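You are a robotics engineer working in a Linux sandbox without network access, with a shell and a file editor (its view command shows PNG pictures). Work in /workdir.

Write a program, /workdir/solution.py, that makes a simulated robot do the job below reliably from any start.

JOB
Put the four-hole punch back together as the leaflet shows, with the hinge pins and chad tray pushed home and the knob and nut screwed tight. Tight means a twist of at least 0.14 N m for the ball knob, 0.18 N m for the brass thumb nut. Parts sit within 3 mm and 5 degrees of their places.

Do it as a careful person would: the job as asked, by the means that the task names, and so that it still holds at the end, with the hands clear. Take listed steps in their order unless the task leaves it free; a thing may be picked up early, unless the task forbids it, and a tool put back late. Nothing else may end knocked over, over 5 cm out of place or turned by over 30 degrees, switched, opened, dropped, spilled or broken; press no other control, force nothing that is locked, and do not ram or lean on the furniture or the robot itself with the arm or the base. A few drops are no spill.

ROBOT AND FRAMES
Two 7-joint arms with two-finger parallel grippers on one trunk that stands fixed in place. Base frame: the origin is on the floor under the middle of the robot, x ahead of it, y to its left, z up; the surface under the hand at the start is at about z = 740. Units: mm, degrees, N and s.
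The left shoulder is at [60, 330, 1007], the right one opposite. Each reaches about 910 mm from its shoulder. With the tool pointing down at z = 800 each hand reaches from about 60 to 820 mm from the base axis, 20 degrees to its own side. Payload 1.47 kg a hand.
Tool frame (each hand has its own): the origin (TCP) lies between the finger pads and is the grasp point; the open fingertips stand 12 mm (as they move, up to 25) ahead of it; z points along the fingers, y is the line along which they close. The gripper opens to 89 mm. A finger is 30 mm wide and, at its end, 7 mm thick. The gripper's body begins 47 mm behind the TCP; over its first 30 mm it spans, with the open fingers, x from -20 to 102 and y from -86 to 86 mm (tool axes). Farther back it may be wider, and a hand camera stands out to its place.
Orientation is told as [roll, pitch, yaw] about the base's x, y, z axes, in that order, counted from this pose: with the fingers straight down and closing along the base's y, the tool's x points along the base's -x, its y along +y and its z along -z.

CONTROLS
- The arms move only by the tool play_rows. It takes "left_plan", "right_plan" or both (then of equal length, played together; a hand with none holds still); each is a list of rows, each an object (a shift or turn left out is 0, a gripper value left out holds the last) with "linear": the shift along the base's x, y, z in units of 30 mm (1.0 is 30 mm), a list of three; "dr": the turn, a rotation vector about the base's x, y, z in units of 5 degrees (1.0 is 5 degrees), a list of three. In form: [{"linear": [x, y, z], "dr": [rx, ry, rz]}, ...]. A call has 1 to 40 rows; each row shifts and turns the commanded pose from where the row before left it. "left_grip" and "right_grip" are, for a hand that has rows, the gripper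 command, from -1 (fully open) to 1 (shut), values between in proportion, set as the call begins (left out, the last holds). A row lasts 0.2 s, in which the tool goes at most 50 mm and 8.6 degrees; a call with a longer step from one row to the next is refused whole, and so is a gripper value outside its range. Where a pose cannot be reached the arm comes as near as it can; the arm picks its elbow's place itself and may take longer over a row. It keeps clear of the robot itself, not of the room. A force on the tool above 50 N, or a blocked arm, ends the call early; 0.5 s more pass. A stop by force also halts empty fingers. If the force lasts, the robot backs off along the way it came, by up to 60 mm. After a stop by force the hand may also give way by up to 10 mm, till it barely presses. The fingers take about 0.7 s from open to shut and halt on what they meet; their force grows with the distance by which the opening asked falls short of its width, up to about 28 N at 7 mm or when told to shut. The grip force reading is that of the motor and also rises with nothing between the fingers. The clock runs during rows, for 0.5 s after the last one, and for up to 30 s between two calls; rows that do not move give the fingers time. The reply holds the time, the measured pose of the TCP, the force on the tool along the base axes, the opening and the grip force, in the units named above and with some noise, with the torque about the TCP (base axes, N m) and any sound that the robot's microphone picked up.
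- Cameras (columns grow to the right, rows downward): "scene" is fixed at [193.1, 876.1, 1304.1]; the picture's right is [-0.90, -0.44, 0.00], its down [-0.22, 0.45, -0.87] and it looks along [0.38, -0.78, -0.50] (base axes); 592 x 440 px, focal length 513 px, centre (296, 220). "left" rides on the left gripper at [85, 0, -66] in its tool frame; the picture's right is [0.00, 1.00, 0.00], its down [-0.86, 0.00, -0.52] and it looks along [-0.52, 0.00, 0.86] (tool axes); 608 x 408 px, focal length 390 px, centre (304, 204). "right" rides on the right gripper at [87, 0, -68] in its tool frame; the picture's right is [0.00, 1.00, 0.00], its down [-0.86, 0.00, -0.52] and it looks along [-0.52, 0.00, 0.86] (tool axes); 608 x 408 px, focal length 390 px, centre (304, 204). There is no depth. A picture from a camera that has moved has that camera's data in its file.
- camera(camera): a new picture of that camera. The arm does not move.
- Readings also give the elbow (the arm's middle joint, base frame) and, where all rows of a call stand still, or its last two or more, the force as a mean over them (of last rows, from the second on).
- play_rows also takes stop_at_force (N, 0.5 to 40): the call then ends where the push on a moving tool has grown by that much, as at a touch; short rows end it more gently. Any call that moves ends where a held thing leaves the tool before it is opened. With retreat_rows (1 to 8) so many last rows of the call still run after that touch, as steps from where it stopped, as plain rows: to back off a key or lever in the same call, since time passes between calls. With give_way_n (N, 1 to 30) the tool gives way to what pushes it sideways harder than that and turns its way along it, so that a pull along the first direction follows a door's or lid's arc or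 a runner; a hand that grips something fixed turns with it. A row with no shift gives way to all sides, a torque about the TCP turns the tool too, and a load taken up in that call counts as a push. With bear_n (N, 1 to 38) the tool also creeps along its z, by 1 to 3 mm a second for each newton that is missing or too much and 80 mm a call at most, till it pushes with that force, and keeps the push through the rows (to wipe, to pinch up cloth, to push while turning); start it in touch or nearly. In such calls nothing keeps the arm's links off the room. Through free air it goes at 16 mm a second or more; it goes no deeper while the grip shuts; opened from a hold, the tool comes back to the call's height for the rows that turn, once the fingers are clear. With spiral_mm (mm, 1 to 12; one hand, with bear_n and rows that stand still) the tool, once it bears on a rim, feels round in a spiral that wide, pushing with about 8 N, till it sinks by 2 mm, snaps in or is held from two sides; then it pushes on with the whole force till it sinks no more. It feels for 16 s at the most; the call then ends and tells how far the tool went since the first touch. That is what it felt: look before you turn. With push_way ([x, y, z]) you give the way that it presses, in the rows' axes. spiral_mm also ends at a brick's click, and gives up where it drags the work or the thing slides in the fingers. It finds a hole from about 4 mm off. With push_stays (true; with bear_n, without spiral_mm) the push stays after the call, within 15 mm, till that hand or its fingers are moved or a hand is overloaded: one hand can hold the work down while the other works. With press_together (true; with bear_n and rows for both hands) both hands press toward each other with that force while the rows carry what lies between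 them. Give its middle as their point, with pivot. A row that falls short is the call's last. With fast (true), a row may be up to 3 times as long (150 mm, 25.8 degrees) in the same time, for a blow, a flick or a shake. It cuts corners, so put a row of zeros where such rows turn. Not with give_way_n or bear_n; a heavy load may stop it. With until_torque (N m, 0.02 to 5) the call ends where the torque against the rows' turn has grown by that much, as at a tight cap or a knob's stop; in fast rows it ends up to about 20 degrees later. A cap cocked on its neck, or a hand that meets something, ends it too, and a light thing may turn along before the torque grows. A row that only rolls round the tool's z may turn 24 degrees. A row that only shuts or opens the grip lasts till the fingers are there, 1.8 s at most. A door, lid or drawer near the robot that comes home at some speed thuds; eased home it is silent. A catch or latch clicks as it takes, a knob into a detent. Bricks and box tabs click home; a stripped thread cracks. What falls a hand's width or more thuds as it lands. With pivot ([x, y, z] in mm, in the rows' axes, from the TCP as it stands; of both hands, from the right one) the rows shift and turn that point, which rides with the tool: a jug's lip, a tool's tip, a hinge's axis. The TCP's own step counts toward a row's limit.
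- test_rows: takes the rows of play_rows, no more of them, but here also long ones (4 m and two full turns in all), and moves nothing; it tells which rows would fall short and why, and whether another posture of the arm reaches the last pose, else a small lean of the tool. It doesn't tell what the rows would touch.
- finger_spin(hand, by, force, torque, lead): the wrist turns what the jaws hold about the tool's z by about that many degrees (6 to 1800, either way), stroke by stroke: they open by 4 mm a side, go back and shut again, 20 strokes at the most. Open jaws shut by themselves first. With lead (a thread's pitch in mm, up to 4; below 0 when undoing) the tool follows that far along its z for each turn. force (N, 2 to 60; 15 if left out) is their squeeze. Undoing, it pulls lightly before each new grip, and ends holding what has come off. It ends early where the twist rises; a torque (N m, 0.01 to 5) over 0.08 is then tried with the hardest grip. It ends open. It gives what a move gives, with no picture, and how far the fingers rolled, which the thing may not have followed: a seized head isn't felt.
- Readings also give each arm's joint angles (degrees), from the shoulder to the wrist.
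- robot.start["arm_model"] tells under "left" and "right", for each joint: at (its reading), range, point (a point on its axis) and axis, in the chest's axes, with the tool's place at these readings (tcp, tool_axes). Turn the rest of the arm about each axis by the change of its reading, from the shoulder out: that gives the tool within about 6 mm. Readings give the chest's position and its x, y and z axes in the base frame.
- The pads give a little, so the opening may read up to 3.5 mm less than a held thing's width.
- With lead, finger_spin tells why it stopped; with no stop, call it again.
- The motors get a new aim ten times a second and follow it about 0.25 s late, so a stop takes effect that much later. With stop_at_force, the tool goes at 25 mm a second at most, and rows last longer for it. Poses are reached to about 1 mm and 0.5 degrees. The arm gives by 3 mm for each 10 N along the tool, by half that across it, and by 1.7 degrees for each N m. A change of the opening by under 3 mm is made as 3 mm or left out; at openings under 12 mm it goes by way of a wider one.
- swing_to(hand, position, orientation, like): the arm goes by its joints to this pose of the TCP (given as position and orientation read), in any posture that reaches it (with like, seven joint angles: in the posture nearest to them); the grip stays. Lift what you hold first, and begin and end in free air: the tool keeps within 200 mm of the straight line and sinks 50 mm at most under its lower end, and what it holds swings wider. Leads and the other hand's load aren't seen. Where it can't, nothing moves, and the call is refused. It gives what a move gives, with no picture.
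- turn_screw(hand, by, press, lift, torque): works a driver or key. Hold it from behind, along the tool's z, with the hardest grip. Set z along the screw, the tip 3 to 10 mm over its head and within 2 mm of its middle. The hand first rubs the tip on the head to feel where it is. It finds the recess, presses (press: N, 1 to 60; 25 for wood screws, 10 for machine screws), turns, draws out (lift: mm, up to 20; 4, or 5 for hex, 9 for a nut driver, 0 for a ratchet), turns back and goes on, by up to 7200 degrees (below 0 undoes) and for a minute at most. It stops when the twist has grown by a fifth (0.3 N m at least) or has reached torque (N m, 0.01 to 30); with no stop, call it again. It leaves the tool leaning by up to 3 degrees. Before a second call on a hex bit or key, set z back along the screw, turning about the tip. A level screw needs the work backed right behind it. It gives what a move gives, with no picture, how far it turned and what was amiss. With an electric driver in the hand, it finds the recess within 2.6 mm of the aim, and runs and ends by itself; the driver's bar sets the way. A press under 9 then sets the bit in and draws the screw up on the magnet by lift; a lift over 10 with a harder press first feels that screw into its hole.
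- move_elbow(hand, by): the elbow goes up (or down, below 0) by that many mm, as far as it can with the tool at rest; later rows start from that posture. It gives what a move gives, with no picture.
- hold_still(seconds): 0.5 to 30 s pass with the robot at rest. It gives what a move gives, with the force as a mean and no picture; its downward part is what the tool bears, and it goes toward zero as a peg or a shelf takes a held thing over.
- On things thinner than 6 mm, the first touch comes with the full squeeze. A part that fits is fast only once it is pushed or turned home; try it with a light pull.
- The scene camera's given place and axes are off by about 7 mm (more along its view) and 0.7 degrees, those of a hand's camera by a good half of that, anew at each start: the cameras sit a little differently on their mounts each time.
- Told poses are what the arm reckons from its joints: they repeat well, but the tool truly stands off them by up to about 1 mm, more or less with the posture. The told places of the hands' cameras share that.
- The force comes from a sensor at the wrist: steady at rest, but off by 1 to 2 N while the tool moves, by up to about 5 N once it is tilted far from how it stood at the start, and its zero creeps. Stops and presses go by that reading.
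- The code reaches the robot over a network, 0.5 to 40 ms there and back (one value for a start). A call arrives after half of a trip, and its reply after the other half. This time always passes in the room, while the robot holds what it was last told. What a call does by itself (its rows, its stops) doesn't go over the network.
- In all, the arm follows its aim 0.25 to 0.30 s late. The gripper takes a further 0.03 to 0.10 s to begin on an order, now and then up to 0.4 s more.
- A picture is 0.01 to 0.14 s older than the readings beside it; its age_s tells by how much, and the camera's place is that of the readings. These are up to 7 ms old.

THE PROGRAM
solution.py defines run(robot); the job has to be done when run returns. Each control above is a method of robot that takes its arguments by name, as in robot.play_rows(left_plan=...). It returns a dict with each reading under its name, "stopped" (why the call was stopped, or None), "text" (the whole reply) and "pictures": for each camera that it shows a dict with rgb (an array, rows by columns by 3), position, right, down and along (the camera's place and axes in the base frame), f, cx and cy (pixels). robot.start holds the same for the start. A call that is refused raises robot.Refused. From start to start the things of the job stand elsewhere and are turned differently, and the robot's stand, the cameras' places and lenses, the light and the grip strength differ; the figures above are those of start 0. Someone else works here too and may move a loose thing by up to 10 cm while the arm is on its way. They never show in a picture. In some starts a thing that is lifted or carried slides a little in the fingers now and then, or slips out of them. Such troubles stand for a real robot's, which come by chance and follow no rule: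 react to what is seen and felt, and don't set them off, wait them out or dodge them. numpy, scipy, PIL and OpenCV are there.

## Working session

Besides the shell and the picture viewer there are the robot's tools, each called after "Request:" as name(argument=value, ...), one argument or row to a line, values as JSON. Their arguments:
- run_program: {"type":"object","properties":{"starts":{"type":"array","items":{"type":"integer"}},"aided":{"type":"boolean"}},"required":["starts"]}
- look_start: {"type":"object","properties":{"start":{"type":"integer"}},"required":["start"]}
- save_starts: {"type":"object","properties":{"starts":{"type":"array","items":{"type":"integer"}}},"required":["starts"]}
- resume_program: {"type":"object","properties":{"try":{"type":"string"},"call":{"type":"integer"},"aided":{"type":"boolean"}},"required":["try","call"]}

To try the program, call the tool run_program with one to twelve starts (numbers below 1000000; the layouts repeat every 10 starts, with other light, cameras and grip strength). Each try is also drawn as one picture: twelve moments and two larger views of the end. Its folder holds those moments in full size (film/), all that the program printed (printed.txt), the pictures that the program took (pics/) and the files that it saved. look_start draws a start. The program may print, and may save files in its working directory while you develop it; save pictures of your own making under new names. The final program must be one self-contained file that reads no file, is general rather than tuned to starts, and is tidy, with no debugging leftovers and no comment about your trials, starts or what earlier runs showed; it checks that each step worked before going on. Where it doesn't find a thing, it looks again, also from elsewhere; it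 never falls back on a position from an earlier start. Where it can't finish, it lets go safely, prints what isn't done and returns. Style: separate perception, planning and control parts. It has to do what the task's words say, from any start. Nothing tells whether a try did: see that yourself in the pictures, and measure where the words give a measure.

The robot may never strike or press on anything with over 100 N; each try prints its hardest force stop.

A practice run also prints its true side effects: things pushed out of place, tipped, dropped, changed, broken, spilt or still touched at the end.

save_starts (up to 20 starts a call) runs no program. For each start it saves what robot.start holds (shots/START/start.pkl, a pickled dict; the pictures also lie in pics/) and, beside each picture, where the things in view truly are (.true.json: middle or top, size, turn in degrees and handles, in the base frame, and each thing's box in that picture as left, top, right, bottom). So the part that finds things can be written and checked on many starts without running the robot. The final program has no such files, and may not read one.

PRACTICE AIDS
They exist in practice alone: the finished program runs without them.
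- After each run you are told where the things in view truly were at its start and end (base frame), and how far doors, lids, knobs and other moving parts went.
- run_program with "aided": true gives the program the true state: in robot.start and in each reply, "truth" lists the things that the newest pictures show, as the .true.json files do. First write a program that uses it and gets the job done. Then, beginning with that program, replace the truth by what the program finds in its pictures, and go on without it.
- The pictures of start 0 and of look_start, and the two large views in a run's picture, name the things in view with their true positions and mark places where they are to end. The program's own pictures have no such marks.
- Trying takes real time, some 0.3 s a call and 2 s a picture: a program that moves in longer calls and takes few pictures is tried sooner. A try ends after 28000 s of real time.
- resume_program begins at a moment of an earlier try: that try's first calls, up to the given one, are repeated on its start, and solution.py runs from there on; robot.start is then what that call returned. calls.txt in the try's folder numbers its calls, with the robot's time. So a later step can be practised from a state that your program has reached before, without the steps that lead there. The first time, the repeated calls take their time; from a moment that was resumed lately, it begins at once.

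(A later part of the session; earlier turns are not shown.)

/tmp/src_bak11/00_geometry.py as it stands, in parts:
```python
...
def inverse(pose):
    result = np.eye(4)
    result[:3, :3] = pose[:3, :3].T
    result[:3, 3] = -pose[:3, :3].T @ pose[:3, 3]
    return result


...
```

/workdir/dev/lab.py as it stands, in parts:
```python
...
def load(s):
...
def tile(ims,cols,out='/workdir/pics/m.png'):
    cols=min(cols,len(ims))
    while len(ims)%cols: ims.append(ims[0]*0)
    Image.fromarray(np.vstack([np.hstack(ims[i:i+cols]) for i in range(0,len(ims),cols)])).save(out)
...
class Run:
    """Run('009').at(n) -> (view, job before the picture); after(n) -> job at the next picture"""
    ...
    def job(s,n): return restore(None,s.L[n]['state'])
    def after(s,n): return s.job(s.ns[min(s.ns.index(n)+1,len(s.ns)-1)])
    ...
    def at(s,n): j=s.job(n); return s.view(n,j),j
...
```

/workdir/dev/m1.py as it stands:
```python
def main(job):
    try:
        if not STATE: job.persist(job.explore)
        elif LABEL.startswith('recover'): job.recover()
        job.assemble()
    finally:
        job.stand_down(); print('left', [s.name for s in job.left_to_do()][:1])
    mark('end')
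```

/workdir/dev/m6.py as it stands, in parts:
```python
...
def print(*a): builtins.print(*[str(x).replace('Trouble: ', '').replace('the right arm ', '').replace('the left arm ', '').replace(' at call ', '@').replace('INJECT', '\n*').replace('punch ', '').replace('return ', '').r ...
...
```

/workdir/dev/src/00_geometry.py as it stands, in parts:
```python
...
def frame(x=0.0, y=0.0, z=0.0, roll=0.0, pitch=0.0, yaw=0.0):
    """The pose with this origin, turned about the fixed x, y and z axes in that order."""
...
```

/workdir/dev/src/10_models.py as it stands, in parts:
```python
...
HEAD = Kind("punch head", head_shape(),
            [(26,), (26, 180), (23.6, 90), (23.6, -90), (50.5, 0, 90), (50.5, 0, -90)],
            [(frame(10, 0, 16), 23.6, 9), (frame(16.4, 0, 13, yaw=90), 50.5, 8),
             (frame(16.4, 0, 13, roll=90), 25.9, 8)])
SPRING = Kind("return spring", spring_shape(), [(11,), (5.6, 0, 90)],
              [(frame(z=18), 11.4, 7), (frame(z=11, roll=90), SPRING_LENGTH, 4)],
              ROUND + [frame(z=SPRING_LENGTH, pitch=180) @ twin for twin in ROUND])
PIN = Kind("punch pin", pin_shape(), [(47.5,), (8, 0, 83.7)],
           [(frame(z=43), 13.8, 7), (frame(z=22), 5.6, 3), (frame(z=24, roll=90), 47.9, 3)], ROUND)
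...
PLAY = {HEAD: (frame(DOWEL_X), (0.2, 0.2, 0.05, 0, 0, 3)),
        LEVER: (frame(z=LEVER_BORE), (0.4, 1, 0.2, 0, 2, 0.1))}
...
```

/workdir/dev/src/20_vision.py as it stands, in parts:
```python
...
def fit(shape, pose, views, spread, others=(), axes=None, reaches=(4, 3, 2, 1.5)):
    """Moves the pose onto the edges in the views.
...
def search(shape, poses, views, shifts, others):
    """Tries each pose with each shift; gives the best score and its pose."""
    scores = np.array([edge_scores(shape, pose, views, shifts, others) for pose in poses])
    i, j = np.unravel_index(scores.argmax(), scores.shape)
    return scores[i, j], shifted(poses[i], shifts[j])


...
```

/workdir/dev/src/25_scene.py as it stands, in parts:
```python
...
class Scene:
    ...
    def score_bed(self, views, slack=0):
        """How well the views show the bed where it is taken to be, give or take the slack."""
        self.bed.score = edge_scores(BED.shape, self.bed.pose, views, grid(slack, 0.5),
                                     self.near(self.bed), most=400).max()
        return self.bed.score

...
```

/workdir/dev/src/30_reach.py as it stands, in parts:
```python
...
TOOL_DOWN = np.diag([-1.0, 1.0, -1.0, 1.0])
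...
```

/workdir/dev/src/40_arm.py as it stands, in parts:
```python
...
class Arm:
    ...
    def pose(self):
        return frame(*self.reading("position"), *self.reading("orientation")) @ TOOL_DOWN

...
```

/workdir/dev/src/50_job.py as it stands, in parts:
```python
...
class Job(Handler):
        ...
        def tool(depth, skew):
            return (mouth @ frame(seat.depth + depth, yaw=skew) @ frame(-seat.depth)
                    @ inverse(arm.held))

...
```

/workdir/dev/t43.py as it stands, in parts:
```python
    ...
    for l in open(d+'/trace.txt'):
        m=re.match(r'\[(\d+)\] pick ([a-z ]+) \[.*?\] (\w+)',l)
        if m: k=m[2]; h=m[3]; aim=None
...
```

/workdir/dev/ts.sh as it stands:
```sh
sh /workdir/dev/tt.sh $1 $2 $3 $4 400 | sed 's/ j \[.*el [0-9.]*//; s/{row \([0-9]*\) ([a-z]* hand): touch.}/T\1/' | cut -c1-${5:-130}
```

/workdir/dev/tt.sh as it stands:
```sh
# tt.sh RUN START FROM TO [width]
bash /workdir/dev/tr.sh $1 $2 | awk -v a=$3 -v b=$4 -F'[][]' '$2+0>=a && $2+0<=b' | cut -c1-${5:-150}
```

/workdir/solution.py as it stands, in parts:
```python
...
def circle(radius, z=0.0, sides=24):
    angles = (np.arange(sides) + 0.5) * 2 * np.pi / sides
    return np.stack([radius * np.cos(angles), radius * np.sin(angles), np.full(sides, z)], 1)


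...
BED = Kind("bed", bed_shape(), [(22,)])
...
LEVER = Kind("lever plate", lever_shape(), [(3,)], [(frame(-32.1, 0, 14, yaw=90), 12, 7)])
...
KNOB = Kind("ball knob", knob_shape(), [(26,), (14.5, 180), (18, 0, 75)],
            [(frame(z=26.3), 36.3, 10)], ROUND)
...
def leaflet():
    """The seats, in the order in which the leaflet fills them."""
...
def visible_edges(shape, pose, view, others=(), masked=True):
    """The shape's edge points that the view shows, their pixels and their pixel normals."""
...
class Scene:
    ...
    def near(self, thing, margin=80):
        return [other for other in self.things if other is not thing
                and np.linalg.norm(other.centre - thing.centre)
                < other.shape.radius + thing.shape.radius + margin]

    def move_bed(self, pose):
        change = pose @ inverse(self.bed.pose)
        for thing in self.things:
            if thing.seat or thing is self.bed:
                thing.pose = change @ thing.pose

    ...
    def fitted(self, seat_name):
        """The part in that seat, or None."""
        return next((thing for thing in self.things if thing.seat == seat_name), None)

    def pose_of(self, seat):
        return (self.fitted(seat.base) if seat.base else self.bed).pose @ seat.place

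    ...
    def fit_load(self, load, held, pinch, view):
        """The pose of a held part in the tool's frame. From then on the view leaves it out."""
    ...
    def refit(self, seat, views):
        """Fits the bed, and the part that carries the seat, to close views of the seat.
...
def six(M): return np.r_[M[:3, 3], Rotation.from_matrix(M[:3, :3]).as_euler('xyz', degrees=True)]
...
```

```bash
cd /workdir/dev; grep -n "^PLAY" -A6 ../solution.py; grep -n "class Matches" -A48 ../solution.py; cat > /tmp/t3.py <<'E'
from lab import *
R=Run('043_start168'); print([n for n in R.ns if 555<n<600])
v0,_=R.at(566); v,j=R.at(584); s=j.scene; arm=v.arm
s.fit_load(arm.load, arm.held, arm.grasp.pinch, v)
seat=next(x for x in leaflet() if x.kind is KNOB); s.move_bed(s.anchor); L=s.fitted(seat.base)
def pic(v,items):
    im=cv2.resize((255*(v.rgb/255.)**.7).astype(np.uint8),None,fx=1.1,fy=1.1)
    for k,(sh,p,o) in enumerate(items):
        for q in visible_edges(sh,p,v,o)[1]*1.1: cv2.circle(im,(int(q[0]*8),int(q[1]*8)),5,[(0,255,0),(255,0,0)][k],-1,cv2.LINE_AA,3)
    return im[::-1,::-1]
it=lambda:[(BED.shape,s.bed.pose,s.near(s.bed)),(LEVER.shape,L.pose,s.near(L))]
ims=[pic(x,it()) for x in (v0,v)]
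print(six(s.bed.pose),six(L.pose),six(s.pose_of(seat)))
s.refit(seat,[v0,v]); print(six(s.bed.pose),six(L.pose),six(s.pose_of(seat)))
ims+=[pic(x,it()) for x in (v0,v)]
tile(ims,2)
print([(t['name'],t['centre'],t.get('yaw')) for t in v.truth if 'lever' in t['name'] or 'bed' in t['name'] or 'knob' in t['name']])
E
PYTHONPATH=$PYTHONPATH:. python /tmp/t3.py
```

```text
416:PLAY = {HEAD: (frame(DOWEL_X), (0.2, 0.2, 0.05, 0, 0, 3)),
417-        LEVER: (frame(z=LEVER_BORE), (0.4, 1, 0.2, 0, 2, 0.1))}
418-
419-
420-def fingertip(opening):
421-    """How far the fingertips stand ahead of the TCP; they swing on 55 mm links."""
422-    return np.sqrt(55.0 ** 2 - (opening / 2 - 8.9) ** 2) - 30.04
679:class Matches:
680-    """Edge points of a shape, paired with the edges found next to them in one view.
681-
682-    Over a long reach, and for a spring, only the outline of the shape's colour is used.
683-    """
684-
685-    def __init__(self, shape, pose, view, reach, others=(), masked=True):
686-        points, pixels, normals = visible_edges(shape, pose, view, others, masked)
687-        image = view.matte if shape is PIN.shape else view.channels
688-        if len(pixels) and (reach > 5 or shape is SPRING.shape):
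689-            cover = view.cover(shape.coloured, pose)
690-            outer = sample(cover, pixels + 2 * normals) != sample(cover, pixels - 2 * normals)
691-            points, pixels, normals = points[outer], pixels[outer], normals[outer]
692-            image = view.coils if reach <= 5 else 60 * view.colour(shape.colour)[..., None]
693-        self.view, self.points, self.normals = view, points, normals
694-        self.targets, self.weights = pixels, np.zeros(0)
695-        if len(pixels):
696-            offsets, self.weights = nearest_edges(image, pixels, normals, reach)
697-            self.targets = pixels + offsets[:, None] * normals
698-
699-    def errors(self, pose):
700-        pixels = self.view.project(carry(pose, self.points))
701-        return ((pixels - self.targets) * self.normals).sum(1)
702-
703-
704-def solve(errors, weights, start, spread, tolerance):
705-    """Robust least squares over values that are expected within `spread` of zero."""
706-    values, spread = np.array(start, float), np.asarray(spread, float)
707-    free = np.flatnonzero(spread > 0)
708-    base = errors(values)
709-    nudges = np.eye(len(values))[free] * 1e-3
710-    slopes = np.stack([(errors(values + nudge) - base) / 1e-3 for nudge in nudges], 1)
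711-    stiffness, step = 1 / spread[free] ** 2, np.zeros(len(free))
712-    for _ in range(6):
713-        trust = weights / (1 + ((base + slopes @ step) / tolerance) ** 2) ** 2
714-        step = -np.linalg.solve(slopes.T @ (slopes * trust[:, None]) + np.diag(stiffness),
715-                                slopes.T @ (trust * base) + stiffness * values[free])
716-    values[free] += step
717-    return values
718-
719-
720-def fit(shape, pose, views, spread, others=(), axes=None, reaches=(4, 3, 2, 1.5)):
721-    """Moves the pose onto the edges in the views.
722-
723-    `spread` tells how far it may be off in shift and turn, about `axes` (by default
724-    the base's axes, set in the shape's middle).
725-    """
726-    axes = frame(*carry(pose, shape.centre)) if axes is None else axes
727-    local, values = inverse(axes) @ pose, np.zeros(6)
[562, 566, 573, 581, 584, 589, 593, 596, 597]
[596.97  36.26 733.73   0.     0.     2.59] [638.93  38.16 813.63   0.     0.     2.59] [531.04  33.27 818.63   0.     0.     2.59]
[595.43  40.04 736.8    0.     0.     2.47] [636.14  42.28 815.83  -0.     0.03   2.66] [528.26  37.27 820.89  -0.     0.03   2.66]
[('punch bed', [603.0, 36.0, 786.0], -87.0), ('punch lever plate', [581.0, 36.0, 824.0], -87.0)]
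```

View /workdir/pics/m.png

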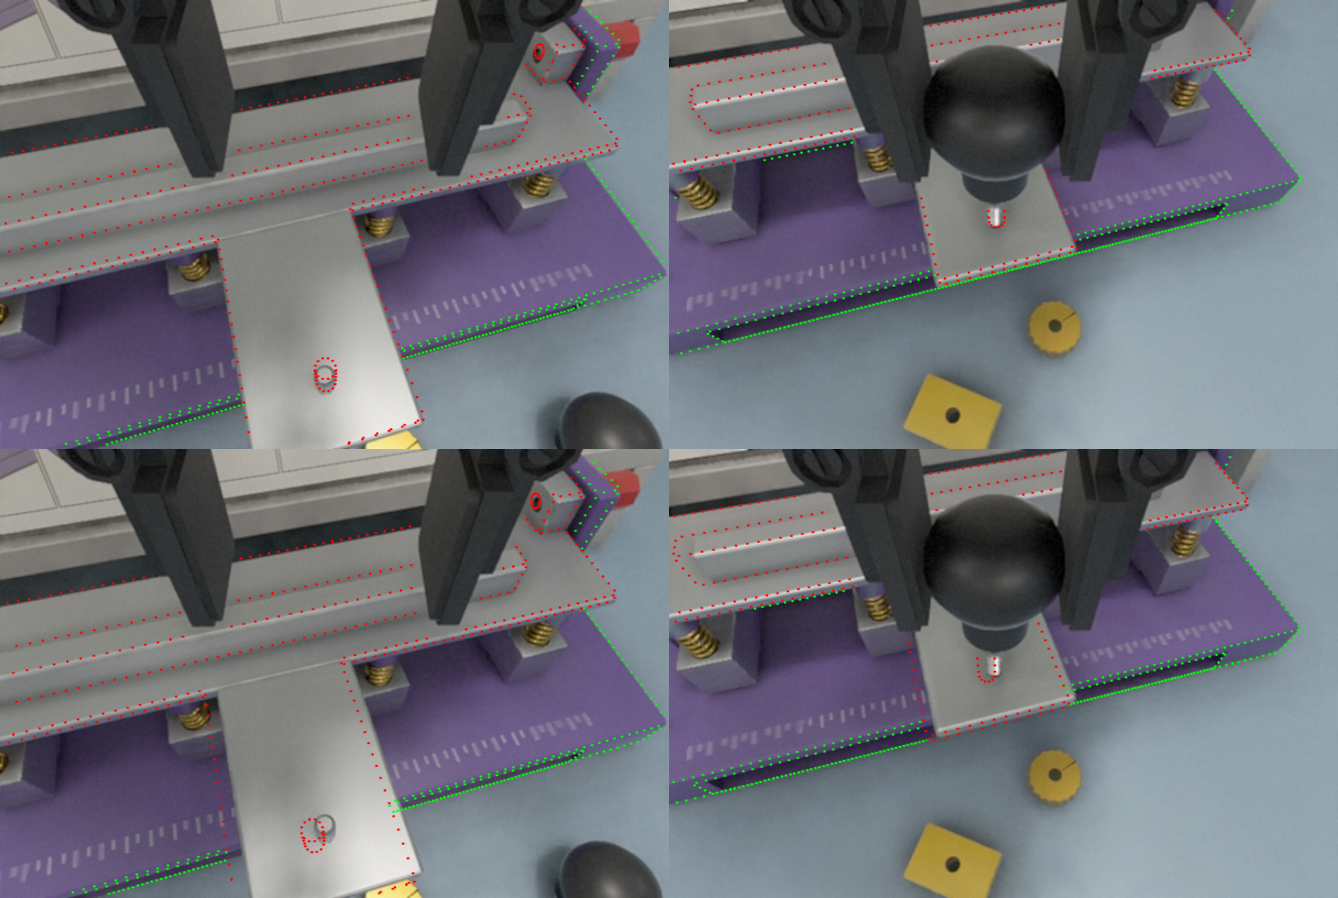

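```bash
cd /workdir; cat > /tmp/t4.py <<'E'
import glob,re,numpy as np,collections
D=collections.defaultdict(list); S=collections.defaultdict(list)
for f in sorted(glob.glob('/workdir/runs/*/trace.txt')):
    r=f.split('/')[-2]
    if int(r[:3])<28: continue
    step=None; L=open(f).read().split('\n')
    for i,l in enumerate(L):
        m=re.match(r'\[\d+\] ===== (.*)',l)
        if m and not m[1].startswith('recover'): step=re.sub(r' ?\d|left |right ','',m[1])
        m=re.match(r'\[(\d+)\] refit \[(.*)\] (\S+)',l)
        if m:
            v=np.array(m[2].split(),float)[:3]; D[step].append((round(float(np.linalg.norm(v)),1),r[:3]+'_'+r[9:],int(m[1]),v.round(1).tolist()))
        m=re.match(r'\[(\d+)\] insert \[(.*?)\]',l)
        if m and step and ('knob' in step or 'nut' in step):
            z=float(m[2].split()[2]); out=[]
            for k in L[i+1:i+20]:
                if 'grip' in k: break
                q=re.search(r'stop_at_force.*?\[(.*?)\]',k)
                if q: out.append(round(float(q[1].split(',')[2])-z,1))
            S[step].append(out)
for k,v in D.items():
    n=np.array([x[0] for x in v]); print(k,len(v),'median',np.median(n),'90%',np.percentile(n,90).round(1),sorted(v)[::-1][:4])
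for k,v in S.items(): print(k,v)
E
python /tmp/t4.py; ls -d runs/*/views.pkl | wc -l; df -h /workdir | tail -1
```

```text
punch head 222 median 0.4 90% 0.9 [(2.5, '033_115', 108, [-0.8, 1.5, -1.9]), (2.1, '033_115', 137, [0.8, -1.2, 1.4]), (2.0, '033_116', 140, [-0.5, -1.9, 0.0]), (1.6, '036_136', 179, [0.6, 1.4, 0.2])]
return spring 191 median 0.5 90% 1.0 [(2.6, '033_119', 241, [2.4, 0.9, -0.3]), (1.7, '033_119', 267, [-1.5, -0.7, 0.1]), (1.6, '031_91', 187, [1.4, 0.7, 0.1]), (1.5, '039_147', 212, [0.3, -1.4, -0.5])]
punch pin 191 median 0.4 90% 0.9 [(1.4, '043_168', 382, [-0.2, 1.3, 0.3]), (1.3, '037_137', 2046, [-0.1, 0.8, -1.0]), (1.3, '035_125', 308, [-1.2, -0.4, 0.1]), (1.3, '030_87', 750, [1.3, -0.3, -0.2])]
lever plate 42 median 1.95 90% 3.0 [(3.1, '035_128', 468, [-0.2, 2.5, -1.9]), (3.1, '033_119', 508, [-0.4, -2.7, -1.4]), (3.1, '031_94', 488, [0.2, 2.3, -2.0]), (3.0, '035_127', 412, [-0.1, -2.0, -2.2])]
hinge pin 77 median 1.2 90% 2.0 [(3.4, '035_128', 500, [0.2, -3.2, 1.2]), (2.4, '039_147', 473, [-1.2, 2.1, 0.5]), (2.3, '039_147', 444, [2.1, -0.7, 0.5]), (2.3, '039_143', 415, [0.1, -2.3, 0.1])]
ball knob 35 median 0.9 90% 1.8 [(5.1, '043_168', 584, [-1.4, 3.8, 3.1]), (3.4, '033_119', 587, [-0.6, 2.5, 2.2]), (2.3, '033_116', 468, [0.0, 2.2, 0.7]), (1.8, '031_91', 465, [1.4, 1.1, 0.4])]
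paper stop 40 median 0.55 90% 1.2 [(1.6, '035_125', 553, [0.4, -0.7, 1.4]), (1.4, '033_119', 651, [0.4, -1.0, -1.0]), (1.3, '033_116', 540, [0.3, -1.3, 0.0]), (1.2, '033_118', 632, [-0.9, 0.6, 0.3])]
thumb nut 34 median 0.7 90% 1.3 [(2.0, '034_112', 708, [-0.1, -0.1, 2.0]), (1.9, '033_116', 567, [-0.7, -0.2, 1.8]), (1.5, '033_119', 681, [-0.8, -1.0, 0.7]), (1.4, '035_125', 583, [-0.2, 0.1, -1.4])]
chad tray 32 median 0.9 90% 2.1 [(3.2, '034_117', 710, [1.2, 1.6, -2.5]), (2.6, '033_119', 788, [1.3, 1.4, -1.6]), (2.2, '034_112', 812, [0.3, 0.1, -2.1]), (2.1, '033_116', 671, [0.3, 1.1, -1.7])]
ball knob [[-2.3], [-0.7], [-1.1], [0.0], [7.1, 6.8, -0.0], [5.0, 4.8, -2.0], [-1.2], [5.4, 6.8, -0.4], [0.3], [5.2, 7.0, 0.1], [5.8, 6.9, -0.1], [5.7, 7.1, -0.0], [-3.0], [4.5, 5.9, -0.9], [-0.1], [-0.1], [5.8, -0.2], [-1.2], [-0.5], [-0.6], [-0.5], [4.7, 6.6, -0.7], [7.3, 7.1, 0.0], [-1.5], [4.7, 6.1, -0.8], [-1.0], [4.9, -1.6], [6.1, 7.3, 0.3], [5.7, 5.7, -1.5], [5.6, 5.5, 0.3], [-0.2], [6.5, 0.3], [-1.8], [0.1], [1.8]]
thumb nut [[-1.1], [-0.3], [1.0], [0.5], [0.4], [0.2], [-0.3], [-0.4], [0.3], [8.0, 8.1, 0.2], [-1.6], [-0.5], [-0.3], [-2.0], [0.0], [-0.3], [-0.9], [0.0], [-1.3], [0.6], [1.0], [-0.5], [0.4], [6.9, 8.2, 0.1], [-0.9], [-0.2], [0.0], [-0.1], [7.9, 8.4, 0.7], [7.9, 8.4, 0.6], [0.6], [-0.9], [6.5, 7.8, 0.0], [0.0]]
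93
/dev/vda        252G  6.9G   75G   9% /
```

```bash
cd /workdir/dev; grep -n "^\[58[3-7]\]" ../runs/043_start168/trace.txt | cut -c1-220; sed -n '/^def restore/,/^def wrap_method/p' debug.py; grep -n "def leaflet" -A32 ../solution.py
```

```text
501:[583] 976.8 play_r l 4  [530.7, 33.0, 883.8] [0.1, 0.2, -12.4] F [-0.4, -0.1, 0.6] M [0.03, -0.07, 0.01] w 35.3 28.1 j [43, 22, 103, -164] el 1260.0 
502:[584] held [ 0.02 -0.01  0.02] [-0.01  0.04 -0.  ] 0.61
503:[584] refit [-1.36  3.85  3.07  0.    0.   -0.12] 0.72
504:[584] insert [528.11  37.4  867.54] [ -0.02   0.05 -12.34]
505:[585] 978.1 play_r l 2  [528.5, 37.3, 881.1] [0.1, 0.2, -12.4] F [-0.4, -0.2, 0.6] M [0.05, -0.07, 0.0] w 35.3 28.3 j [43, 21, 104, -164] el 1262.0 
506:[586] 981.2 play_r l 19 {'stop_at_force': 3.5} [528.0, 36.8, 869.3] [0.1, 0.2, -12.4] F [-0.7, -0.2, 2.0] M [0.02, -0.09, 0.01] w 35.3 27.6 j [43, 22, 105, -164] el 1259.1 {'stopped': 'stopped in row 13 (left hand): 
507:[587] 982.1 play_r l 1 {'left_grip': 0.03} [527.9, 37.1, 868.9] [0.1, 0.2, -12.4] F [-0.4, -0.2, 0.7] M [0.04, -0.07, 0.01] w 42.8 0.1 j [43, 22, 105, -164] el 1259.1 
def restore(robot, st):
    def th(n, p, r, place, score, corners):
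        k = KINDS.get(n) or Kind(n, Shape([Solid(corners)], step=8), [])
        t = Thing(k, p, None if r is None else k.rests[r]); t.seat = place; t.score = score
        if k is STAND and corners is not None: t.shape = Shape([s if i != 1 else Solid(corners, 'any') for i, s in enumerate(k.shape.solids)], step=6)
        return t
    job = Job.__new__(Job); job.link = robot and Link(robot); job.arms = []
    for d in st['arms']:
        d = dict(d); a = Arm.__new__(Arm); a.link = job.link; a.reach = Reach(d.pop('shoulder')); a.camera = Camera.__new__(Camera); vars(a.camera).update(d.pop('cam'))
        a.way_out = None; a.berth = tool_pose((330, 480 * a.reach.side, 1050), 60 * a.reach.side); a.setbacks = []; vars(a).update(d); a.resting = d.get('resting'); a.grasp = Grasp(*(d.get('grasp') or (0, d['held'], 0, frame(z=18)))); a.load = a.load and th(*a.load); job.arms.append(a)
    things = [th(*t) for t in st['things']]; job.scene = sc = Scene(things[0]); sc.things = things; sc.table_outline = st['outline']; sc.table = st['table']; sc.wall = st['wall'] if 'wall' in st else (sc.loose(STAND) or [sc.bed])[0].pose @ frame(207)
    sc.fences = [t for t in things if t.kind.name not in KINDS]; job.planner = Planner(sc, job.arms); N[0] = st['n']; job.done = st.get('done'); job.focus = st.get('focus'); job.inspected = []
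    return job
def wrap_method(cls, name, before=None, after=None):
387:def leaflet():
388-    """The seats, in the order in which the leaflet fills them."""
389-    spring_foot = HEAD_HEIGHT - COUNTERBORE
390-    heads = [Seat(f"{HEAD.name} {number}", HEAD, frame(0, y, BED_TOP), 17)
391-             for number, y in enumerate(DIES, 1)]
392-    seats = heads + [Seat(f"{kind.name} {number}", kind, frame(z=z), depth, base=head.name)
393-                     for kind, z, depth in (
394-                         (SPRING, spring_foot, COUNTERBORE),
395-                         (PIN, spring_foot + SPRING_LENGTH - PIN_SHANK, PIN_SHANK))
396-                     for number, head in enumerate(heads, 1)]
397-    seats.append(Seat(LEVER.name, LEVER, frame(HINGE_X, 0, HINGE_Z - LEVER_BORE), 25))
398-    seats += [Seat(f"{name} hinge pin", HINGE_PIN,
399-                   frame(HINGE_X, side * POST_OUTSIDE, HINGE_Z + 0.5, yaw=-90 * side), 24,
400-                   (0, -side, 0))
401-              for name, side in (("right", -1), ("left", 1))]
402-    return seats + [Seat(KNOB.name, KNOB, frame(KNOB_X, 0, LEVER_THICK), 17, base=LEVER.name),
403-                    Seat(STOP.name, STOP, frame(STUD_X, STUD_Y, BED_TOP), STUD_TOP - BED_TOP),
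404-                    Seat(NUT.name, NUT, frame(STUD_X, STUD_Y, BED_TOP + 14), 14),
405-                    Seat(TRAY.name, TRAY, frame(BED_FRONT, 0, SLOT_FLOOR), 63, (1, 0, 0))]
406-
407-
408-# The things on which a dropped part may come to lie, and how high.
409-DECKS = {BED: BED_TOP, LEVER: 4.4, TRAY: 2.0, RACK: RACK_TOP}
410-
411-# For parts that are pushed: the point to push at, and how far the hand may lean there.
412-BUTTS = {TRAY: ((TAB_END, 0, 14), (30, 34, 38)), HINGE_PIN: ((-20, 0, -1), (10, 20, 30)),
413-         LEVER: ((-37.4, 0, 14), (10, 20))}
414-
415-# For parts that carry others: the pivot about which they have play, and how much they have.
416-PLAY = {HEAD: (frame(DOWEL_X), (0.2, 0.2, 0.05, 0, 0, 3)),
417-        LEVER: (frame(z=LEVER_BORE), (0.4, 1, 0.2, 0, 2, 0.1))}
418-
419-
```

```bash
cd /workdir/dev; cat > /tmp/t5.py <<'E'
from lab import *
import re
cv2.setNumThreads(1)
part=int(sys.argv[1]); seats={s.name:s for s in leaflet()}; out=[]
files=[f for f in sorted(glob.glob('/workdir/runs/*/trace.txt')) if int(f.split('/')[-2][:3])>=30]
for f in files[part::2]:
    r=f.split('/')[-2]
    try: R=Run(r)
    except Exception as e: print(r,e); continue
    L=open(f).read().split('\n'); step=anchor=pick=None; count=0
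    for i,l in enumerate(L):
        m=re.match(r'\[\d+\] ===== (.*)',l)
        if m and m[1] in seats: step=seats[m[1]]
        m=re.match(r'\[(\d+)\] pick ',l)
        if m: pick=int(m[1])
        m=re.match(r'\[(\d+)\] refit ',l)
        if not m or step is None: continue
        n=int(m[1])
        if n not in R.ns or pick not in R.ns: continue
        if anchor is None: anchor=R.job(n).scene.bed.pose
        if step.kind.large: continue
        count+=1
        if step.kind in (HEAD,SPRING,PIN) and count%3: continue
        m=re.match(r'\[\d+\] insert \[(.*?)\]',L[i+1])
        if not m: continue
        aim=np.array(m[1].split(),float); last=None; tries=0; ok=False
        for k in L[i+2:i+80]:
            if 'TROUBLE' in k: break
            if '_grip' in k: ok=True; break
            q=re.search(r'stop_at_force.*?\[(.*?)\]',k)
            if q: last=np.array(q[1].split(','),float); tries+=1
        if not ok: last=aim*np.nan
        try:
            traced=R.after(n).scene
            v0,_=R.at(pick); v,j=R.at(n); arm=v.arm; j.scene.fit_load(arm.load,arm.held,arm.grasp.pinch,v)
            s=R.job(n).scene; s.refit(step,[v0,v]); ref=s.pose_of(step)[:3,3]
            res={}
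            for sg in (1,.4,.2,.1,.05,0):
                s=R.job(n).scene; s.move_bed(anchor); views=[v0,v]
                if sg: s.move_bed(fit(BED.shape,s.bed.pose,views,(sg,sg,sg,0,0,min(.2,sg)),s.near(s.bed),frame(*s.pose_of(step)[:3,3])))
                sc=s.score_bed([v])
                if step.base:
                    base=s.fitted(step.base); pivot,play=PLAY[base.kind]
                    base.pose=fit(base.shape,base.pose,views,play,s.near(base),base.pose@pivot)
                res[sg]=np.r_[(last-(aim+s.pose_of(step)[:3,3]-ref))@anchor[:3,:3],sc]
            out.append((r,n,step.name,step.kind.name,tries,arm.name,res,six(v.tool@inverse(TOOL_DOWN))))
        except Exception as e: print(r,n,repr(e))
    pickle.dump(out,open(f'/tmp/refit{part}.pkl','wb'))
E
export PYTHONPATH=$PYTHONPATH:. OMP_NUM_THREADS=1 OPENBLAS_NUM_THREADS=1; (python /tmp/t5.py 0 & python /tmp/t5.py 1; wait) 2>&1 | tail; cat > /tmp/t6.py <<'E'
import pickle,numpy as np
np.set_printoptions(precision=2,suppress=True,linewidth=170)
O=pickle.load(open('/tmp/refit0.pkl','rb'))+pickle.load(open('/tmp/refit1.pkl','rb'))
for kind in dict.fromkeys(o[3] for o in O):
    X=[o for o in O if o[3]==kind and np.isfinite(o[6][1][0]) and (o[0],o[1])!=('043_start168',584)]; ax=[0,2] if 'hinge' in kind else [0,1]; print(kind,len(X))
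    for sg in X[0][6]:
        E=np.array([o[6][sg] for o in X]); e=E[:,ax]; d=np.linalg.norm(e-np.median(e,0),axis=1)
        print('  ',sg,'med',np.median(E[:,:3],0),'sd',E[:,:3].std(0),'d 50/90/max',np.percentile(d,[50,90,100]),'minscore',E[:,3].min().round(2))
E
python /tmp/t6.py
```

```text
punch head 53
   1 med [-0.    0.03 -0.05] sd [0.34 0.18 0.35] d 50/90/max [0.29 0.6  0.8 ] minscore 0.57
   0.4 med [-0.01  0.04 -0.04] sd [0.34 0.18 0.35] d 50/90/max [0.28 0.6  0.83] minscore 0.57
   0.2 med [-0.02  0.05 -0.01] sd [0.34 0.18 0.34] d 50/90/max [0.29 0.61 0.92] minscore 0.57
   0.1 med [-0.01  0.04  0.06] sd [0.36 0.21 0.35] d 50/90/max [0.32 0.67 1.12] minscore 0.57
   0.05 med [-0.03  0.11  0.14] sd [0.38 0.36 0.35] d 50/90/max [0.42 0.89 1.26] minscore 0.51
   0 med [-0.06  0.14  0.22] sd [0.49 0.46 0.35] d 50/90/max [0.53 1.08 1.42] minscore 0.21
return spring 48
   1 med [ 0.22 -0.34 -0.07] sd [0.34 0.41 0.5 ] d 50/90/max [0.43 0.8  1.18] minscore 0.61
   0.4 med [ 0.22 -0.34 -0.07] sd [0.34 0.41 0.48] d 50/90/max [0.42 0.79 1.19] minscore 0.61
   0.2 med [ 0.24 -0.35 -0.12] sd [0.34 0.41 0.46] d 50/90/max [0.41 0.78 1.21] minscore 0.61
   0.1 med [ 0.26 -0.35 -0.15] sd [0.35 0.41 0.45] d 50/90/max [0.4  0.78 1.24] minscore 0.6
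   0.05 med [ 0.27 -0.36 -0.15] sd [0.36 0.41 0.47] d 50/90/max [0.4  0.78 1.26] minscore 0.49
   0 med [ 0.26 -0.36 -0.13] sd [0.36 0.41 0.47] d 50/90/max [0.39 0.8  1.27] minscore 0.28
punch pin 86
   1 med [ 0.3  -0.22  0.59] sd [0.33 0.54 0.54] d 50/90/max [0.45 0.83 3.09] minscore 0.51
   0.4 med [ 0.31 -0.23  0.59] sd [0.34 0.54 0.52] d 50/90/max [0.48 0.84 3.1 ] minscore 0.51
   0.2 med [ 0.31 -0.23  0.54] sd [0.35 0.54 0.5 ] d 50/90/max [0.5  0.87 3.12] minscore 0.51
   0.1 med [ 0.33 -0.23  0.5 ] sd [0.36 0.54 0.5 ] d 50/90/max [0.49 0.91 3.12] minscore 0.38
   0.05 med [ 0.31 -0.24  0.54] sd [0.36 0.54 0.49] d 50/90/max [0.47 0.92 3.1 ] minscore 0.22
   0 med [ 0.31 -0.24  0.54] sd [0.36 0.54 0.49] d 50/90/max [0.47 0.92 3.09] minscore 0.2
hinge pin 74
   1 med [-0.11 -0.09  0.19] sd [0.39 0.55 0.51] d 50/90/max [0.56 1.04 1.39] minscore 0.44
   0.4 med [-0.13  0.01 -0.04] sd [0.41 0.51 0.5 ] d 50/90/max [0.53 1.08 1.45] minscore 0.44
   0.2 med [-0.23 -0.01 -0.38] sd [0.41 0.51 0.48] d 50/90/max [0.53 0.98 1.44] minscore 0.37
   0.1 med [-0.26  0.1  -0.64] sd [0.39 0.58 0.44] d 50/90/max [0.48 0.85 1.38] minscore 0.31
   0.05 med [-0.22  0.07 -0.73] sd [0.41 0.63 0.43] d 50/90/max [0.5  0.89 1.42] minscore 0.26
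   0 med [-0.18  0.09 -0.74] sd [0.44 0.66 0.43] d 50/90/max [0.5  0.92 1.46] minscore 0.27
ball knob 34
   1 med [-0.57 -0.03 -0.62] sd [0.46 0.36 0.77] d 50/90/max [0.54 0.79 0.97] minscore 0.58
   0.4 med [-0.57 -0.05 -0.51] sd [0.44 0.31 0.75] d 50/90/max [0.53 0.73 0.89] minscore 0.58
   0.2 med [-0.5  -0.06 -0.54] sd [0.44 0.32 0.72] d 50/90/max [0.54 0.72 0.92] minscore 0.58
   0.1 med [-0.46 -0.05 -0.55] sd [0.44 0.32 0.71] d 50/90/max [0.55 0.72 0.94] minscore 0.58
   0.05 med [-0.47 -0.06 -0.59] sd [0.44 0.3  0.69] d 50/90/max [0.5  0.71 0.91] minscore 0.58
   0 med [-0.47 -0.06 -0.63] sd [0.43 0.3  0.7 ] d 50/90/max [0.49 0.68 0.77] minscore 0.53
paper stop 34
   1 med [ 0.23 -0.22  0.51] sd [0.5  0.31 0.46] d 50/90/max [0.53 0.8  1.05] minscore 0.54
   0.4 med [ 0.23 -0.22  0.48] sd [0.49 0.31 0.43] d 50/90/max [0.52 0.81 1.01] minscore 0.54
   0.2 med [ 0.25 -0.21  0.47] sd [0.49 0.31 0.38] d 50/90/max [0.52 0.82 0.98] minscore 0.53
   0.1 med [ 0.28 -0.14  0.42] sd [0.51 0.33 0.35] d 50/90/max [0.53 0.91 1.04] minscore 0.52
   0.05 med [ 0.3  -0.07  0.42] sd [0.53 0.43 0.35] d 50/90/max [0.57 1.06 1.32] minscore 0.49
   0 med [0.32 0.02 0.4 ] sd [0.56 0.5  0.35] d 50/90/max [0.67 1.22 1.37] minscore 0.41
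thumb nut 34
   1 med [ 0.13 -0.1   0.  ] sd [0.45 0.27 0.7 ] d 50/90/max [0.4  0.87 1.16] minscore 0.55
   0.4 med [ 0.11 -0.11 -0.06] sd [0.43 0.27 0.55] d 50/90/max [0.39 0.81 1.14] minscore 0.55
   0.2 med [ 0.07 -0.15 -0.1 ] sd [0.41 0.27 0.4 ] d 50/90/max [0.35 0.76 1.11] minscore 0.55
   0.1 med [ 0.02 -0.15 -0.01] sd [0.41 0.32 0.34] d 50/90/max [0.43 0.78 1.13] minscore 0.55
   0.05 med [ 0.02 -0.11  0.05] sd [0.44 0.41 0.34] d 50/90/max [0.5  0.91 1.23] minscore 0.53
   0 med [-0.06 -0.11  0.05] sd [0.49 0.46 0.34] d 50/90/max [0.61 0.99 1.29] minscore 0.4
```

```bash
cd /workdir/dev; cat > /tmp/t7.py <<'E'
import pickle,numpy as np
np.set_printoptions(precision=1,suppress=True,linewidth=200)
O=pickle.load(open('/tmp/refit0.pkl','rb'))+pickle.load(open('/tmp/refit1.pkl','rb'))
print([o[6] for o in O if (o[0],o[1])==('043_start168',584)])
for kind,sg in (('ball knob',.2),('thumb nut',.2),('paper stop',.2),('hinge pin',.2)):
    print(kind)
    X=sorted([o for o in O if o[3]==kind],key=lambda o:(o[4],o[7][5]))
    if kind=='hinge pin': print(np.bincount([o[4] for o in X])); X=[o for o in X if o[4]>2]
    elif kind!='ball knob': print(np.bincount([o[4] for o in X])); X=[o for o in X if o[4]>1]
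    print('; '.join(f"{o[4]}{o[5][0]} {o[0][1:3]}_{o[0][9:]} y{o[7][5]:.0f} {o[6][sg][:3]}" for o in X))
E
python /tmp/t7.py; sh ts.sh 043 167 478 515 120
```

```text
[{1: array([-0.1, -0.6,  1.8,  0.7]), 0.4: array([-1.6,  2.8,  4. ,  0.6]), 0.2: array([-1.8,  2.9,  4.4,  0.7]), 0.1: array([-1.8,  2.9,  4.3,  0.7]), 0.05: array([-1.8,  2.9,  4.3,  0.7]), 0: array([-1.8,  2.9,  4.3,  0.7])}]
ball knob
1l 33_119 y-20 [-0.8 -0.3 -2.7]; 1l 32_109 y-20 [-0.1 -0.4 -1.5]; 1l 39_141 y-16 [-0.4 -0.5 -1.5]; 1l 31_90 y-16 [-0.2 -0.7 -2.3]; 1l 31_91 y-16 [-0.9 -0.3 -0.7]; 1l 34_114 y-16 [-0.5 -0.8 -0.3]; 1l 31_93 y-16 [-0.1 -0.5 -1.2]; 1l 34_123 y-16 [-0.2  0.  -0.6]; 1l 33_114 y-16 [-0.  -0.4 -0. ]; 1l 31_94 y-16 [-0.1 -0.2 -0.1]; 1l 35_125 y-16 [-0.2 -0.2 -0.9]; 1l 40_158 y-13 [-0.3 -0.6 -0.5]; 1l 43_168 y-12 [-1.8  2.9  4.4]; 1l 34_122 y-8 [ 0.2  0.1 -1.3]; 1r 34_117 y-1 [-0.2  0.2 -0.1]; 1r 43_167 y-1 [ 0.2 -0.1  0.1]; 1r 39_147 y-1 [-0.3 -0.2 -1. ]; 1r 43_163 y14 [-0.4 -0.1 -0.7]; 1r 35_126 y20 [ 0.   0.3 -0.5]; 2l 40_159 y-20 [-0.7  0.2  0.2]; 2l 40_150 y-16 [-1.4 -0.1 -1.7]; 2l 34_121 y-16 [-0.5  0.2 -0.3]; 3l 35_127 y-16 [-0.8  0.5 -0.8]; 3l 39_143 y-16 [-1.1  0.3 -0.8]; 3l 40_154 y-16 [-0.8  0.  -1.6]; 3l 33_110 y-16 [-1.2 -0.  -0.4]; 3l 32_105 y-16 [-0.5  0.2 -0.4]; 3l 33_115 y-16 [-0.8 -0.4  0. ]; 3l 35_128 y-13 [-1.3  0.1  0. ]; 3l 33_118 y-13 [-1.1  0.3 -0.2]; 3l 34_112 y-8 [-1.1  0.2 -1. ]; 3l 40_152 y-8 [-1.   0.3  0.1]; 3r 32_108 y18 [-0.8 -0.1 -2.1]; 3r 40_156 y19 [-0.9 -0.1 -0.1]; 3r 33_116 y19 [-1.1  0.2 -0.3]
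thumb nut
[ 0 29  0  5]
3l 33_115 y-46 [-0.4  0.1  0.1]; 3l 40_156 y-41 [-0.7  0.7  0.4]; 3r 39_141 y-16 [-0.6  0.3 -0. ]; 3l 43_163 y-16 [-0.9 -0.3 -0.1]; 3l 40_154 y-16 [-0.9  0.3  0.7]
paper stop
[ 0 22  5  8  1  1  1  0  1  0  0  1]
2l 32_108 y-87 [nan nan nan]; 2l 35_125 y-0 [ 0.7 -0.1  0.5]; 2l 40_156 y4 [ 0.8 -0.  -0.1]; 2l 34_112 y7 [nan nan nan]; 2l 32_102 y7 [0.8 0.  0.8]; 3l 33_119 y-5 [-0.4 -0.1  0.8]; 3r 39_141 y-1 [-0.7 -0.1  0.8]; 3l 33_110 y-1 [-0.5 -0.4  0.2]; 3l 34_114 y-1 [-0.2 -0.1  1. ]; 3l 39_143 y-1 [-0.5 -0.4  0.2]; 3l 31_94 y-1 [-0.7 -0.4  0.7]; 3l 32_108 y3 [-0.2 -0.   0.5]; 3l 40_158 y3 [-0.2 -0.6  1.2]; 4r 39_147 y-1 [-0.3  0.4  0.1]; 5l 32_108 y-87 [nan nan nan]; 6l 34_112 y7 [nan nan nan]; 8l 32_108 y-87 [nan nan nan]; 11l 34_112 y7 [nan nan nan]
hinge pin
[ 0  0 59 10  4  2  0  1  1]
3l 39_141 y-92 [0.2 0.7 0.1]; 3l 34_123 y-91 [ 0.2 -0.7 -0.8]; 3l 31_93 y-91 [-0.2  0.5  0.6]; 3l 33_114 y-90 [0.2 0.6 0. ]; 3l 40_158 y-87 [0.3 0.6 0.3]; 3l 35_126 y-86 [ 0.1  0.6 -0.3]; 3r 40_159 y85 [-1.  -0.2 -0.2]; 3r 39_147 y89 [-0.5  0.1 -0.3]; 3r 43_163 y89 [-0.1 -0.6 -0.3]; 3r 35_125 y89 [-0.7  0.1 -0.1]; 4l 32_109 y-95 [ 0.1 -1.5 -0.7]; 4r 39_147 y-91 [-0.1 -0.6 -0.4]; 4l 43_168 y-87 [-0.4  0.9 -1.8]; 4l 34_122 y-83 [ 0.1  0.7 -0.3]; 5l 43_167 y-91 [nan nan nan]; 5r 43_167 y89 [-0.7 -0.7  0.5]; 7l 34_122 y-83 [ 0.1  0.7 -0.3]; 8l 43_167 y-91 [nan nan nan]
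[478] confirms hinge pin [-0.84 0.81 0. 0. 0. 1.22] 0.67 True
[480] 865.1 l 8 [278.8,-170.2,791.8] [-0.1,-0.2,95.4] F [0.1,-0.1,-0.8] w 31.8 0.0 
[481] 866.9 l 6 {5} [279.1,-171.4,762.4] [-0.1,-0.1,95.4] F [0.1,-0.3,-0.3] w 31.8 0.1 
[482] 868.1 l 1 {g: 1.0} [278.8,-171.0,762.0] [-0.1,-0.1,95.4] F [0.2,0.0,-0.5] w 15.5 27.9 
[483] 869.3 l 3 [279.0,-171.1,786.7] [-0.1,-0.2,95.4] F [0.2,-0.2,-0.5] w 15.5 28.0 
[485] 878.2 l 40 [593.8,64.0,847.3] [-0.1,0.0,-91.5] F [0.0,0.2,-0.8] w 15.5 28.3 
[486] 879.0 l 1 [593.6,63.9,847.5] [-0.1,-0.1,-91.5] F [0.0,0.1,-0.7] w 15.5 27.6 
[487] held [-0.02 -0.07 -0.75] [-0.01 -0.07 -0. ] 0.41
[489] 881.3 l 7 [592.6,51.4,847.5] [-0.1,-0.1,-91.5] F [0.3,0.2,-0.7] w 15.5 28.1 
[490] held [ 0.01 -0.01 -0.02] [-0. -0.06 0.02] 0.38
[490] refit [ 0.33 -0.43 -1.57 0. 0. 0.13] 0.52
[490] insert [591.69 19.27 846.61] [ -0.01 0.03 -91.05]
[491] 882.5 l 2 [592.6,46.7,845.7] [-0.1,-0.1,-90.9] F [0.1,0.0,-0.6] w 15.5 28.3 
[492] 884.5 l 28 {6} [593.4,42.9,845.7] [-0.1,0.0,-90.9] F [0.3,0.9,-1.0] w 15.5 28.2 T7
[493] 885.5 l 2 [593.1,45.5,847.4] [-0.1,-0.1,-91.0] F [0.0,0.3,-0.7] w 15.5 28.2 
[494] 887.5 l 28 {6} [593.8,43.2,847.3] [-0.2,0.2,-90.8] F [0.2,0.6,-0.6] w 15.5 27.5 T7
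[495] 888.5 l 2 [592.6,46.0,845.0] [-0.2,0.2,-90.8] F [0.2,0.1,-0.6] w 15.5 27.9 
[496] 890.5 l 28 {6} [593.3,42.8,844.9] [0.0,0.3,-91.0] F [0.5,1.0,-1.0] w 15.5 28.2 T7
[497] 891.7 l 3 [592.4,51.7,847.8] [0.2,-0.1,-91.0] F [-0.1,0.4,-0.6] w 15.5 28.1 
[499] 893.8 l 7 [592.7,51.5,848.0] [0.1,0.3,-91.1] F [0.1,0.2,-0.9] w 15.5 27.8 
[500] held [ 0.01 -0.01 0. ] [-0. -0.05 0.01] 0.38
[500] refit [ 0.01 -0.03 -0.02 0. 0. -0.02] 0.51
[500] insert [591.77 19.19 846.62] [ -0.01 0.08 -91.06]
[501] 895.0 l 2 [593.1,45.9,846.4] [0.1,0.3,-91.0] F [0.1,0.4,-0.8] w 15.5 27.9 
[502] 897.1 l 28 {6} [593.1,42.9,846.3] [-0.1,0.6,-91.0] F [0.1,1.0,-0.8] w 15.5 27.6 T8
[503] 898.1 l 2 [593.8,45.6,846.1] [0.2,0.2,-91.0] F [-0.1,0.0,-0.8] w 15.5 28.2 
[504] 900.0 l 28 {6} [594.4,42.7,845.9] [0.1,0.5,-90.9] F [0.2,1.0,-0.9] w 15.5 27.4 T7
[505] 901.0 l 2 [591.3,46.0,846.7] [0.0,-0.2,-90.9] F [0.0,0.3,-0.7] w 15.5 28.1 
[506] 902.9 l 28 {6} [591.2,40.7,847.4] [0.0,-0.2,-90.9] F [0.0,0.2,-0.7] w 15.5 27.9 T7
[507] 904.1 l 3 [592.6,52.4,848.0] [0.0,-0.2,-90.9] F [0.1,0.2,-0.7] w 15.5 28.3 
[509] 906.2 l 7 [593.0,52.1,848.4] [-0.1,0.1,-91.4] F [0.0,0.1,-0.8] w 15.5 28.2 
[510] held [ 0.01 -0.01 -0.05] [ 0. -0.07 0.02] 0.38
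[510] refit [-0.01 0.1 0.2 0. 0. 0.06] 0.51
[510] insert [591.59 19.3 846.79] [ -0.01 0.15 -90.98]
[511] 907.5 l 2 [592.8,47.0,849.1] [-0.1,0.1,-90.8] F [0.0,0.2,-0.8] w 15.5 28.3 
[512] 909.6 l 28 {6} [592.7,43.0,849.0] [-0.2,0.4,-90.7] F [0.2,0.8,-0.6] w 15.5 27.7 T8
[513] 910.6 l 2 [592.6,46.0,844.1] [0.0,0.0,-91.2] F [0.0,0.1,-0.5] w 15.5 27.8 
[514] 912.5 l 28 {6} [592.9,42.9,843.7] [0.0,0.2,-91.2] F [0.3,0.9,-1.1] w 15.5 27.7 T7
[515] 913.7 l 3 [592.7,51.2,848.5] [0.0,0.1,-91.2] F [0.2,0.0,-0.7] w 15.5 28.1 
[515] TROUBLE
[515] ===== recover 515
```

```bash
cd /workdir; cat > /tmp/t8.py <<'E'
import glob,re,numpy as np,collections,pickle,cv2
O={(o[0],o[1]):o for o in pickle.load(open('/tmp/refit0.pkl','rb'))+pickle.load(open('/tmp/refit1.pkl','rb'))}
P=collections.defaultdict(list)
for f in sorted(glob.glob('/workdir/runs/*/trace.txt')):
    r=f.split('/')[-2]; L=open(f).read().split('\n')
    for i,l in enumerate(L):
        m=re.match(r'\[(\d+)\] insert \[(.*?)\]',l)
        if not m or (r,int(m[1])) not in O: continue
        o=O[r,int(m[1])]; aim=np.array(m[2].split(),float); seq=[]
        if not np.isfinite(o[6][.2][0]): continue
        for k in L[i+1:i+80]:
            if '_grip' in k: break
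            q=re.search(r'play_r.*?\[([-\d., ]*?)\]',k)
            if q:
                p=np.array(q[1].split(','),float)
                if 'stop_at_force' in k: seq.append((prev,p))
                prev=p
        aim2=seq[-1][1]-o[6][.2][:3]
        if 'hinge' in o[3]: seq=seq[:-1]
        ax=[0,2] if 'hinge' in o[3] else [0,1]
        key=o[2] if 'hinge' in o[3] else o[3]
        for n,(a,b) in enumerate(seq): P[key].append((n==len(seq)-1,n,(a-aim2)[ax],(b-aim2)[ax],(a-aim)[ax],(b-aim)[ax]))
ims=[]
for k,v in P.items():
    im=np.full((300,300,3),255,np.uint8); c=lambda p:(int(150+50*p[0]),int(150-50*p[1]))
    for r in (1,2): cv2.circle(im,(150,150),50*r,(200,200,200))
    cv2.line(im,(0,150),(300,150),(220,220,220)); cv2.line(im,(150,0),(150,300),(220,220,220))
    for ok,n,a,b,_,_ in v: cv2.circle(im,c(a),3,(0,160,0) if ok else (0,0,255),-1 if n==0 else 1)
    cv2.putText(im,k,(3,14),0,.5,(0,0,0)); ims.append(im)
    e=np.array([x[4] for x in v if x[1]==0]); d=np.array([x[5]-x[4] for x in v if not x[0]] or [[0,0]]); print(k,'start err',e.mean(0).round(2),e.std(0).round(2),'drift till block',d.mean(0).round(2),d.std(0).round(2))
cv2.imwrite('/workdir/pics/m.png',np.vstack([np.hstack(ims[:4]),np.hstack(ims[4:8])]))
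E
python /tmp/t8.py
```

```text
punch head start err [0.05 0.  ] [0.48 0.37] drift till block [-0.24  0.06] [0.52 0.36]
return spring start err [-0.03 -0.16] [0.49 0.39] drift till block [ 0.15 -0.35] [0.42 0.33]
punch pin start err [ 0.05 -0.04] [0.47 0.43] drift till block [ 0.25 -0.5 ] [0.33 0.32]
right hinge pin start err [ 0.11 -0.05] [1.61 0.4 ] drift till block [0.11 0.1 ] [0.55 0.23]
left hinge pin start err [-0.41 -0.06] [1.66 0.5 ] drift till block [0.01 0.37] [0.66 0.62]
ball knob start err [ 0.08 -0.  ] [0.47 0.31] drift till block [ 0.05 -0.13] [0.42 0.31]
paper stop start err [ 0.12 -0.15] [0.47 0.4 ] drift till block [0.12 0.04] [0.26 0.26]
thumb nut start err [0.14 0.08] [0.37 0.39] drift till block [ 0.13 -0.18] [0.24 0.29]
```

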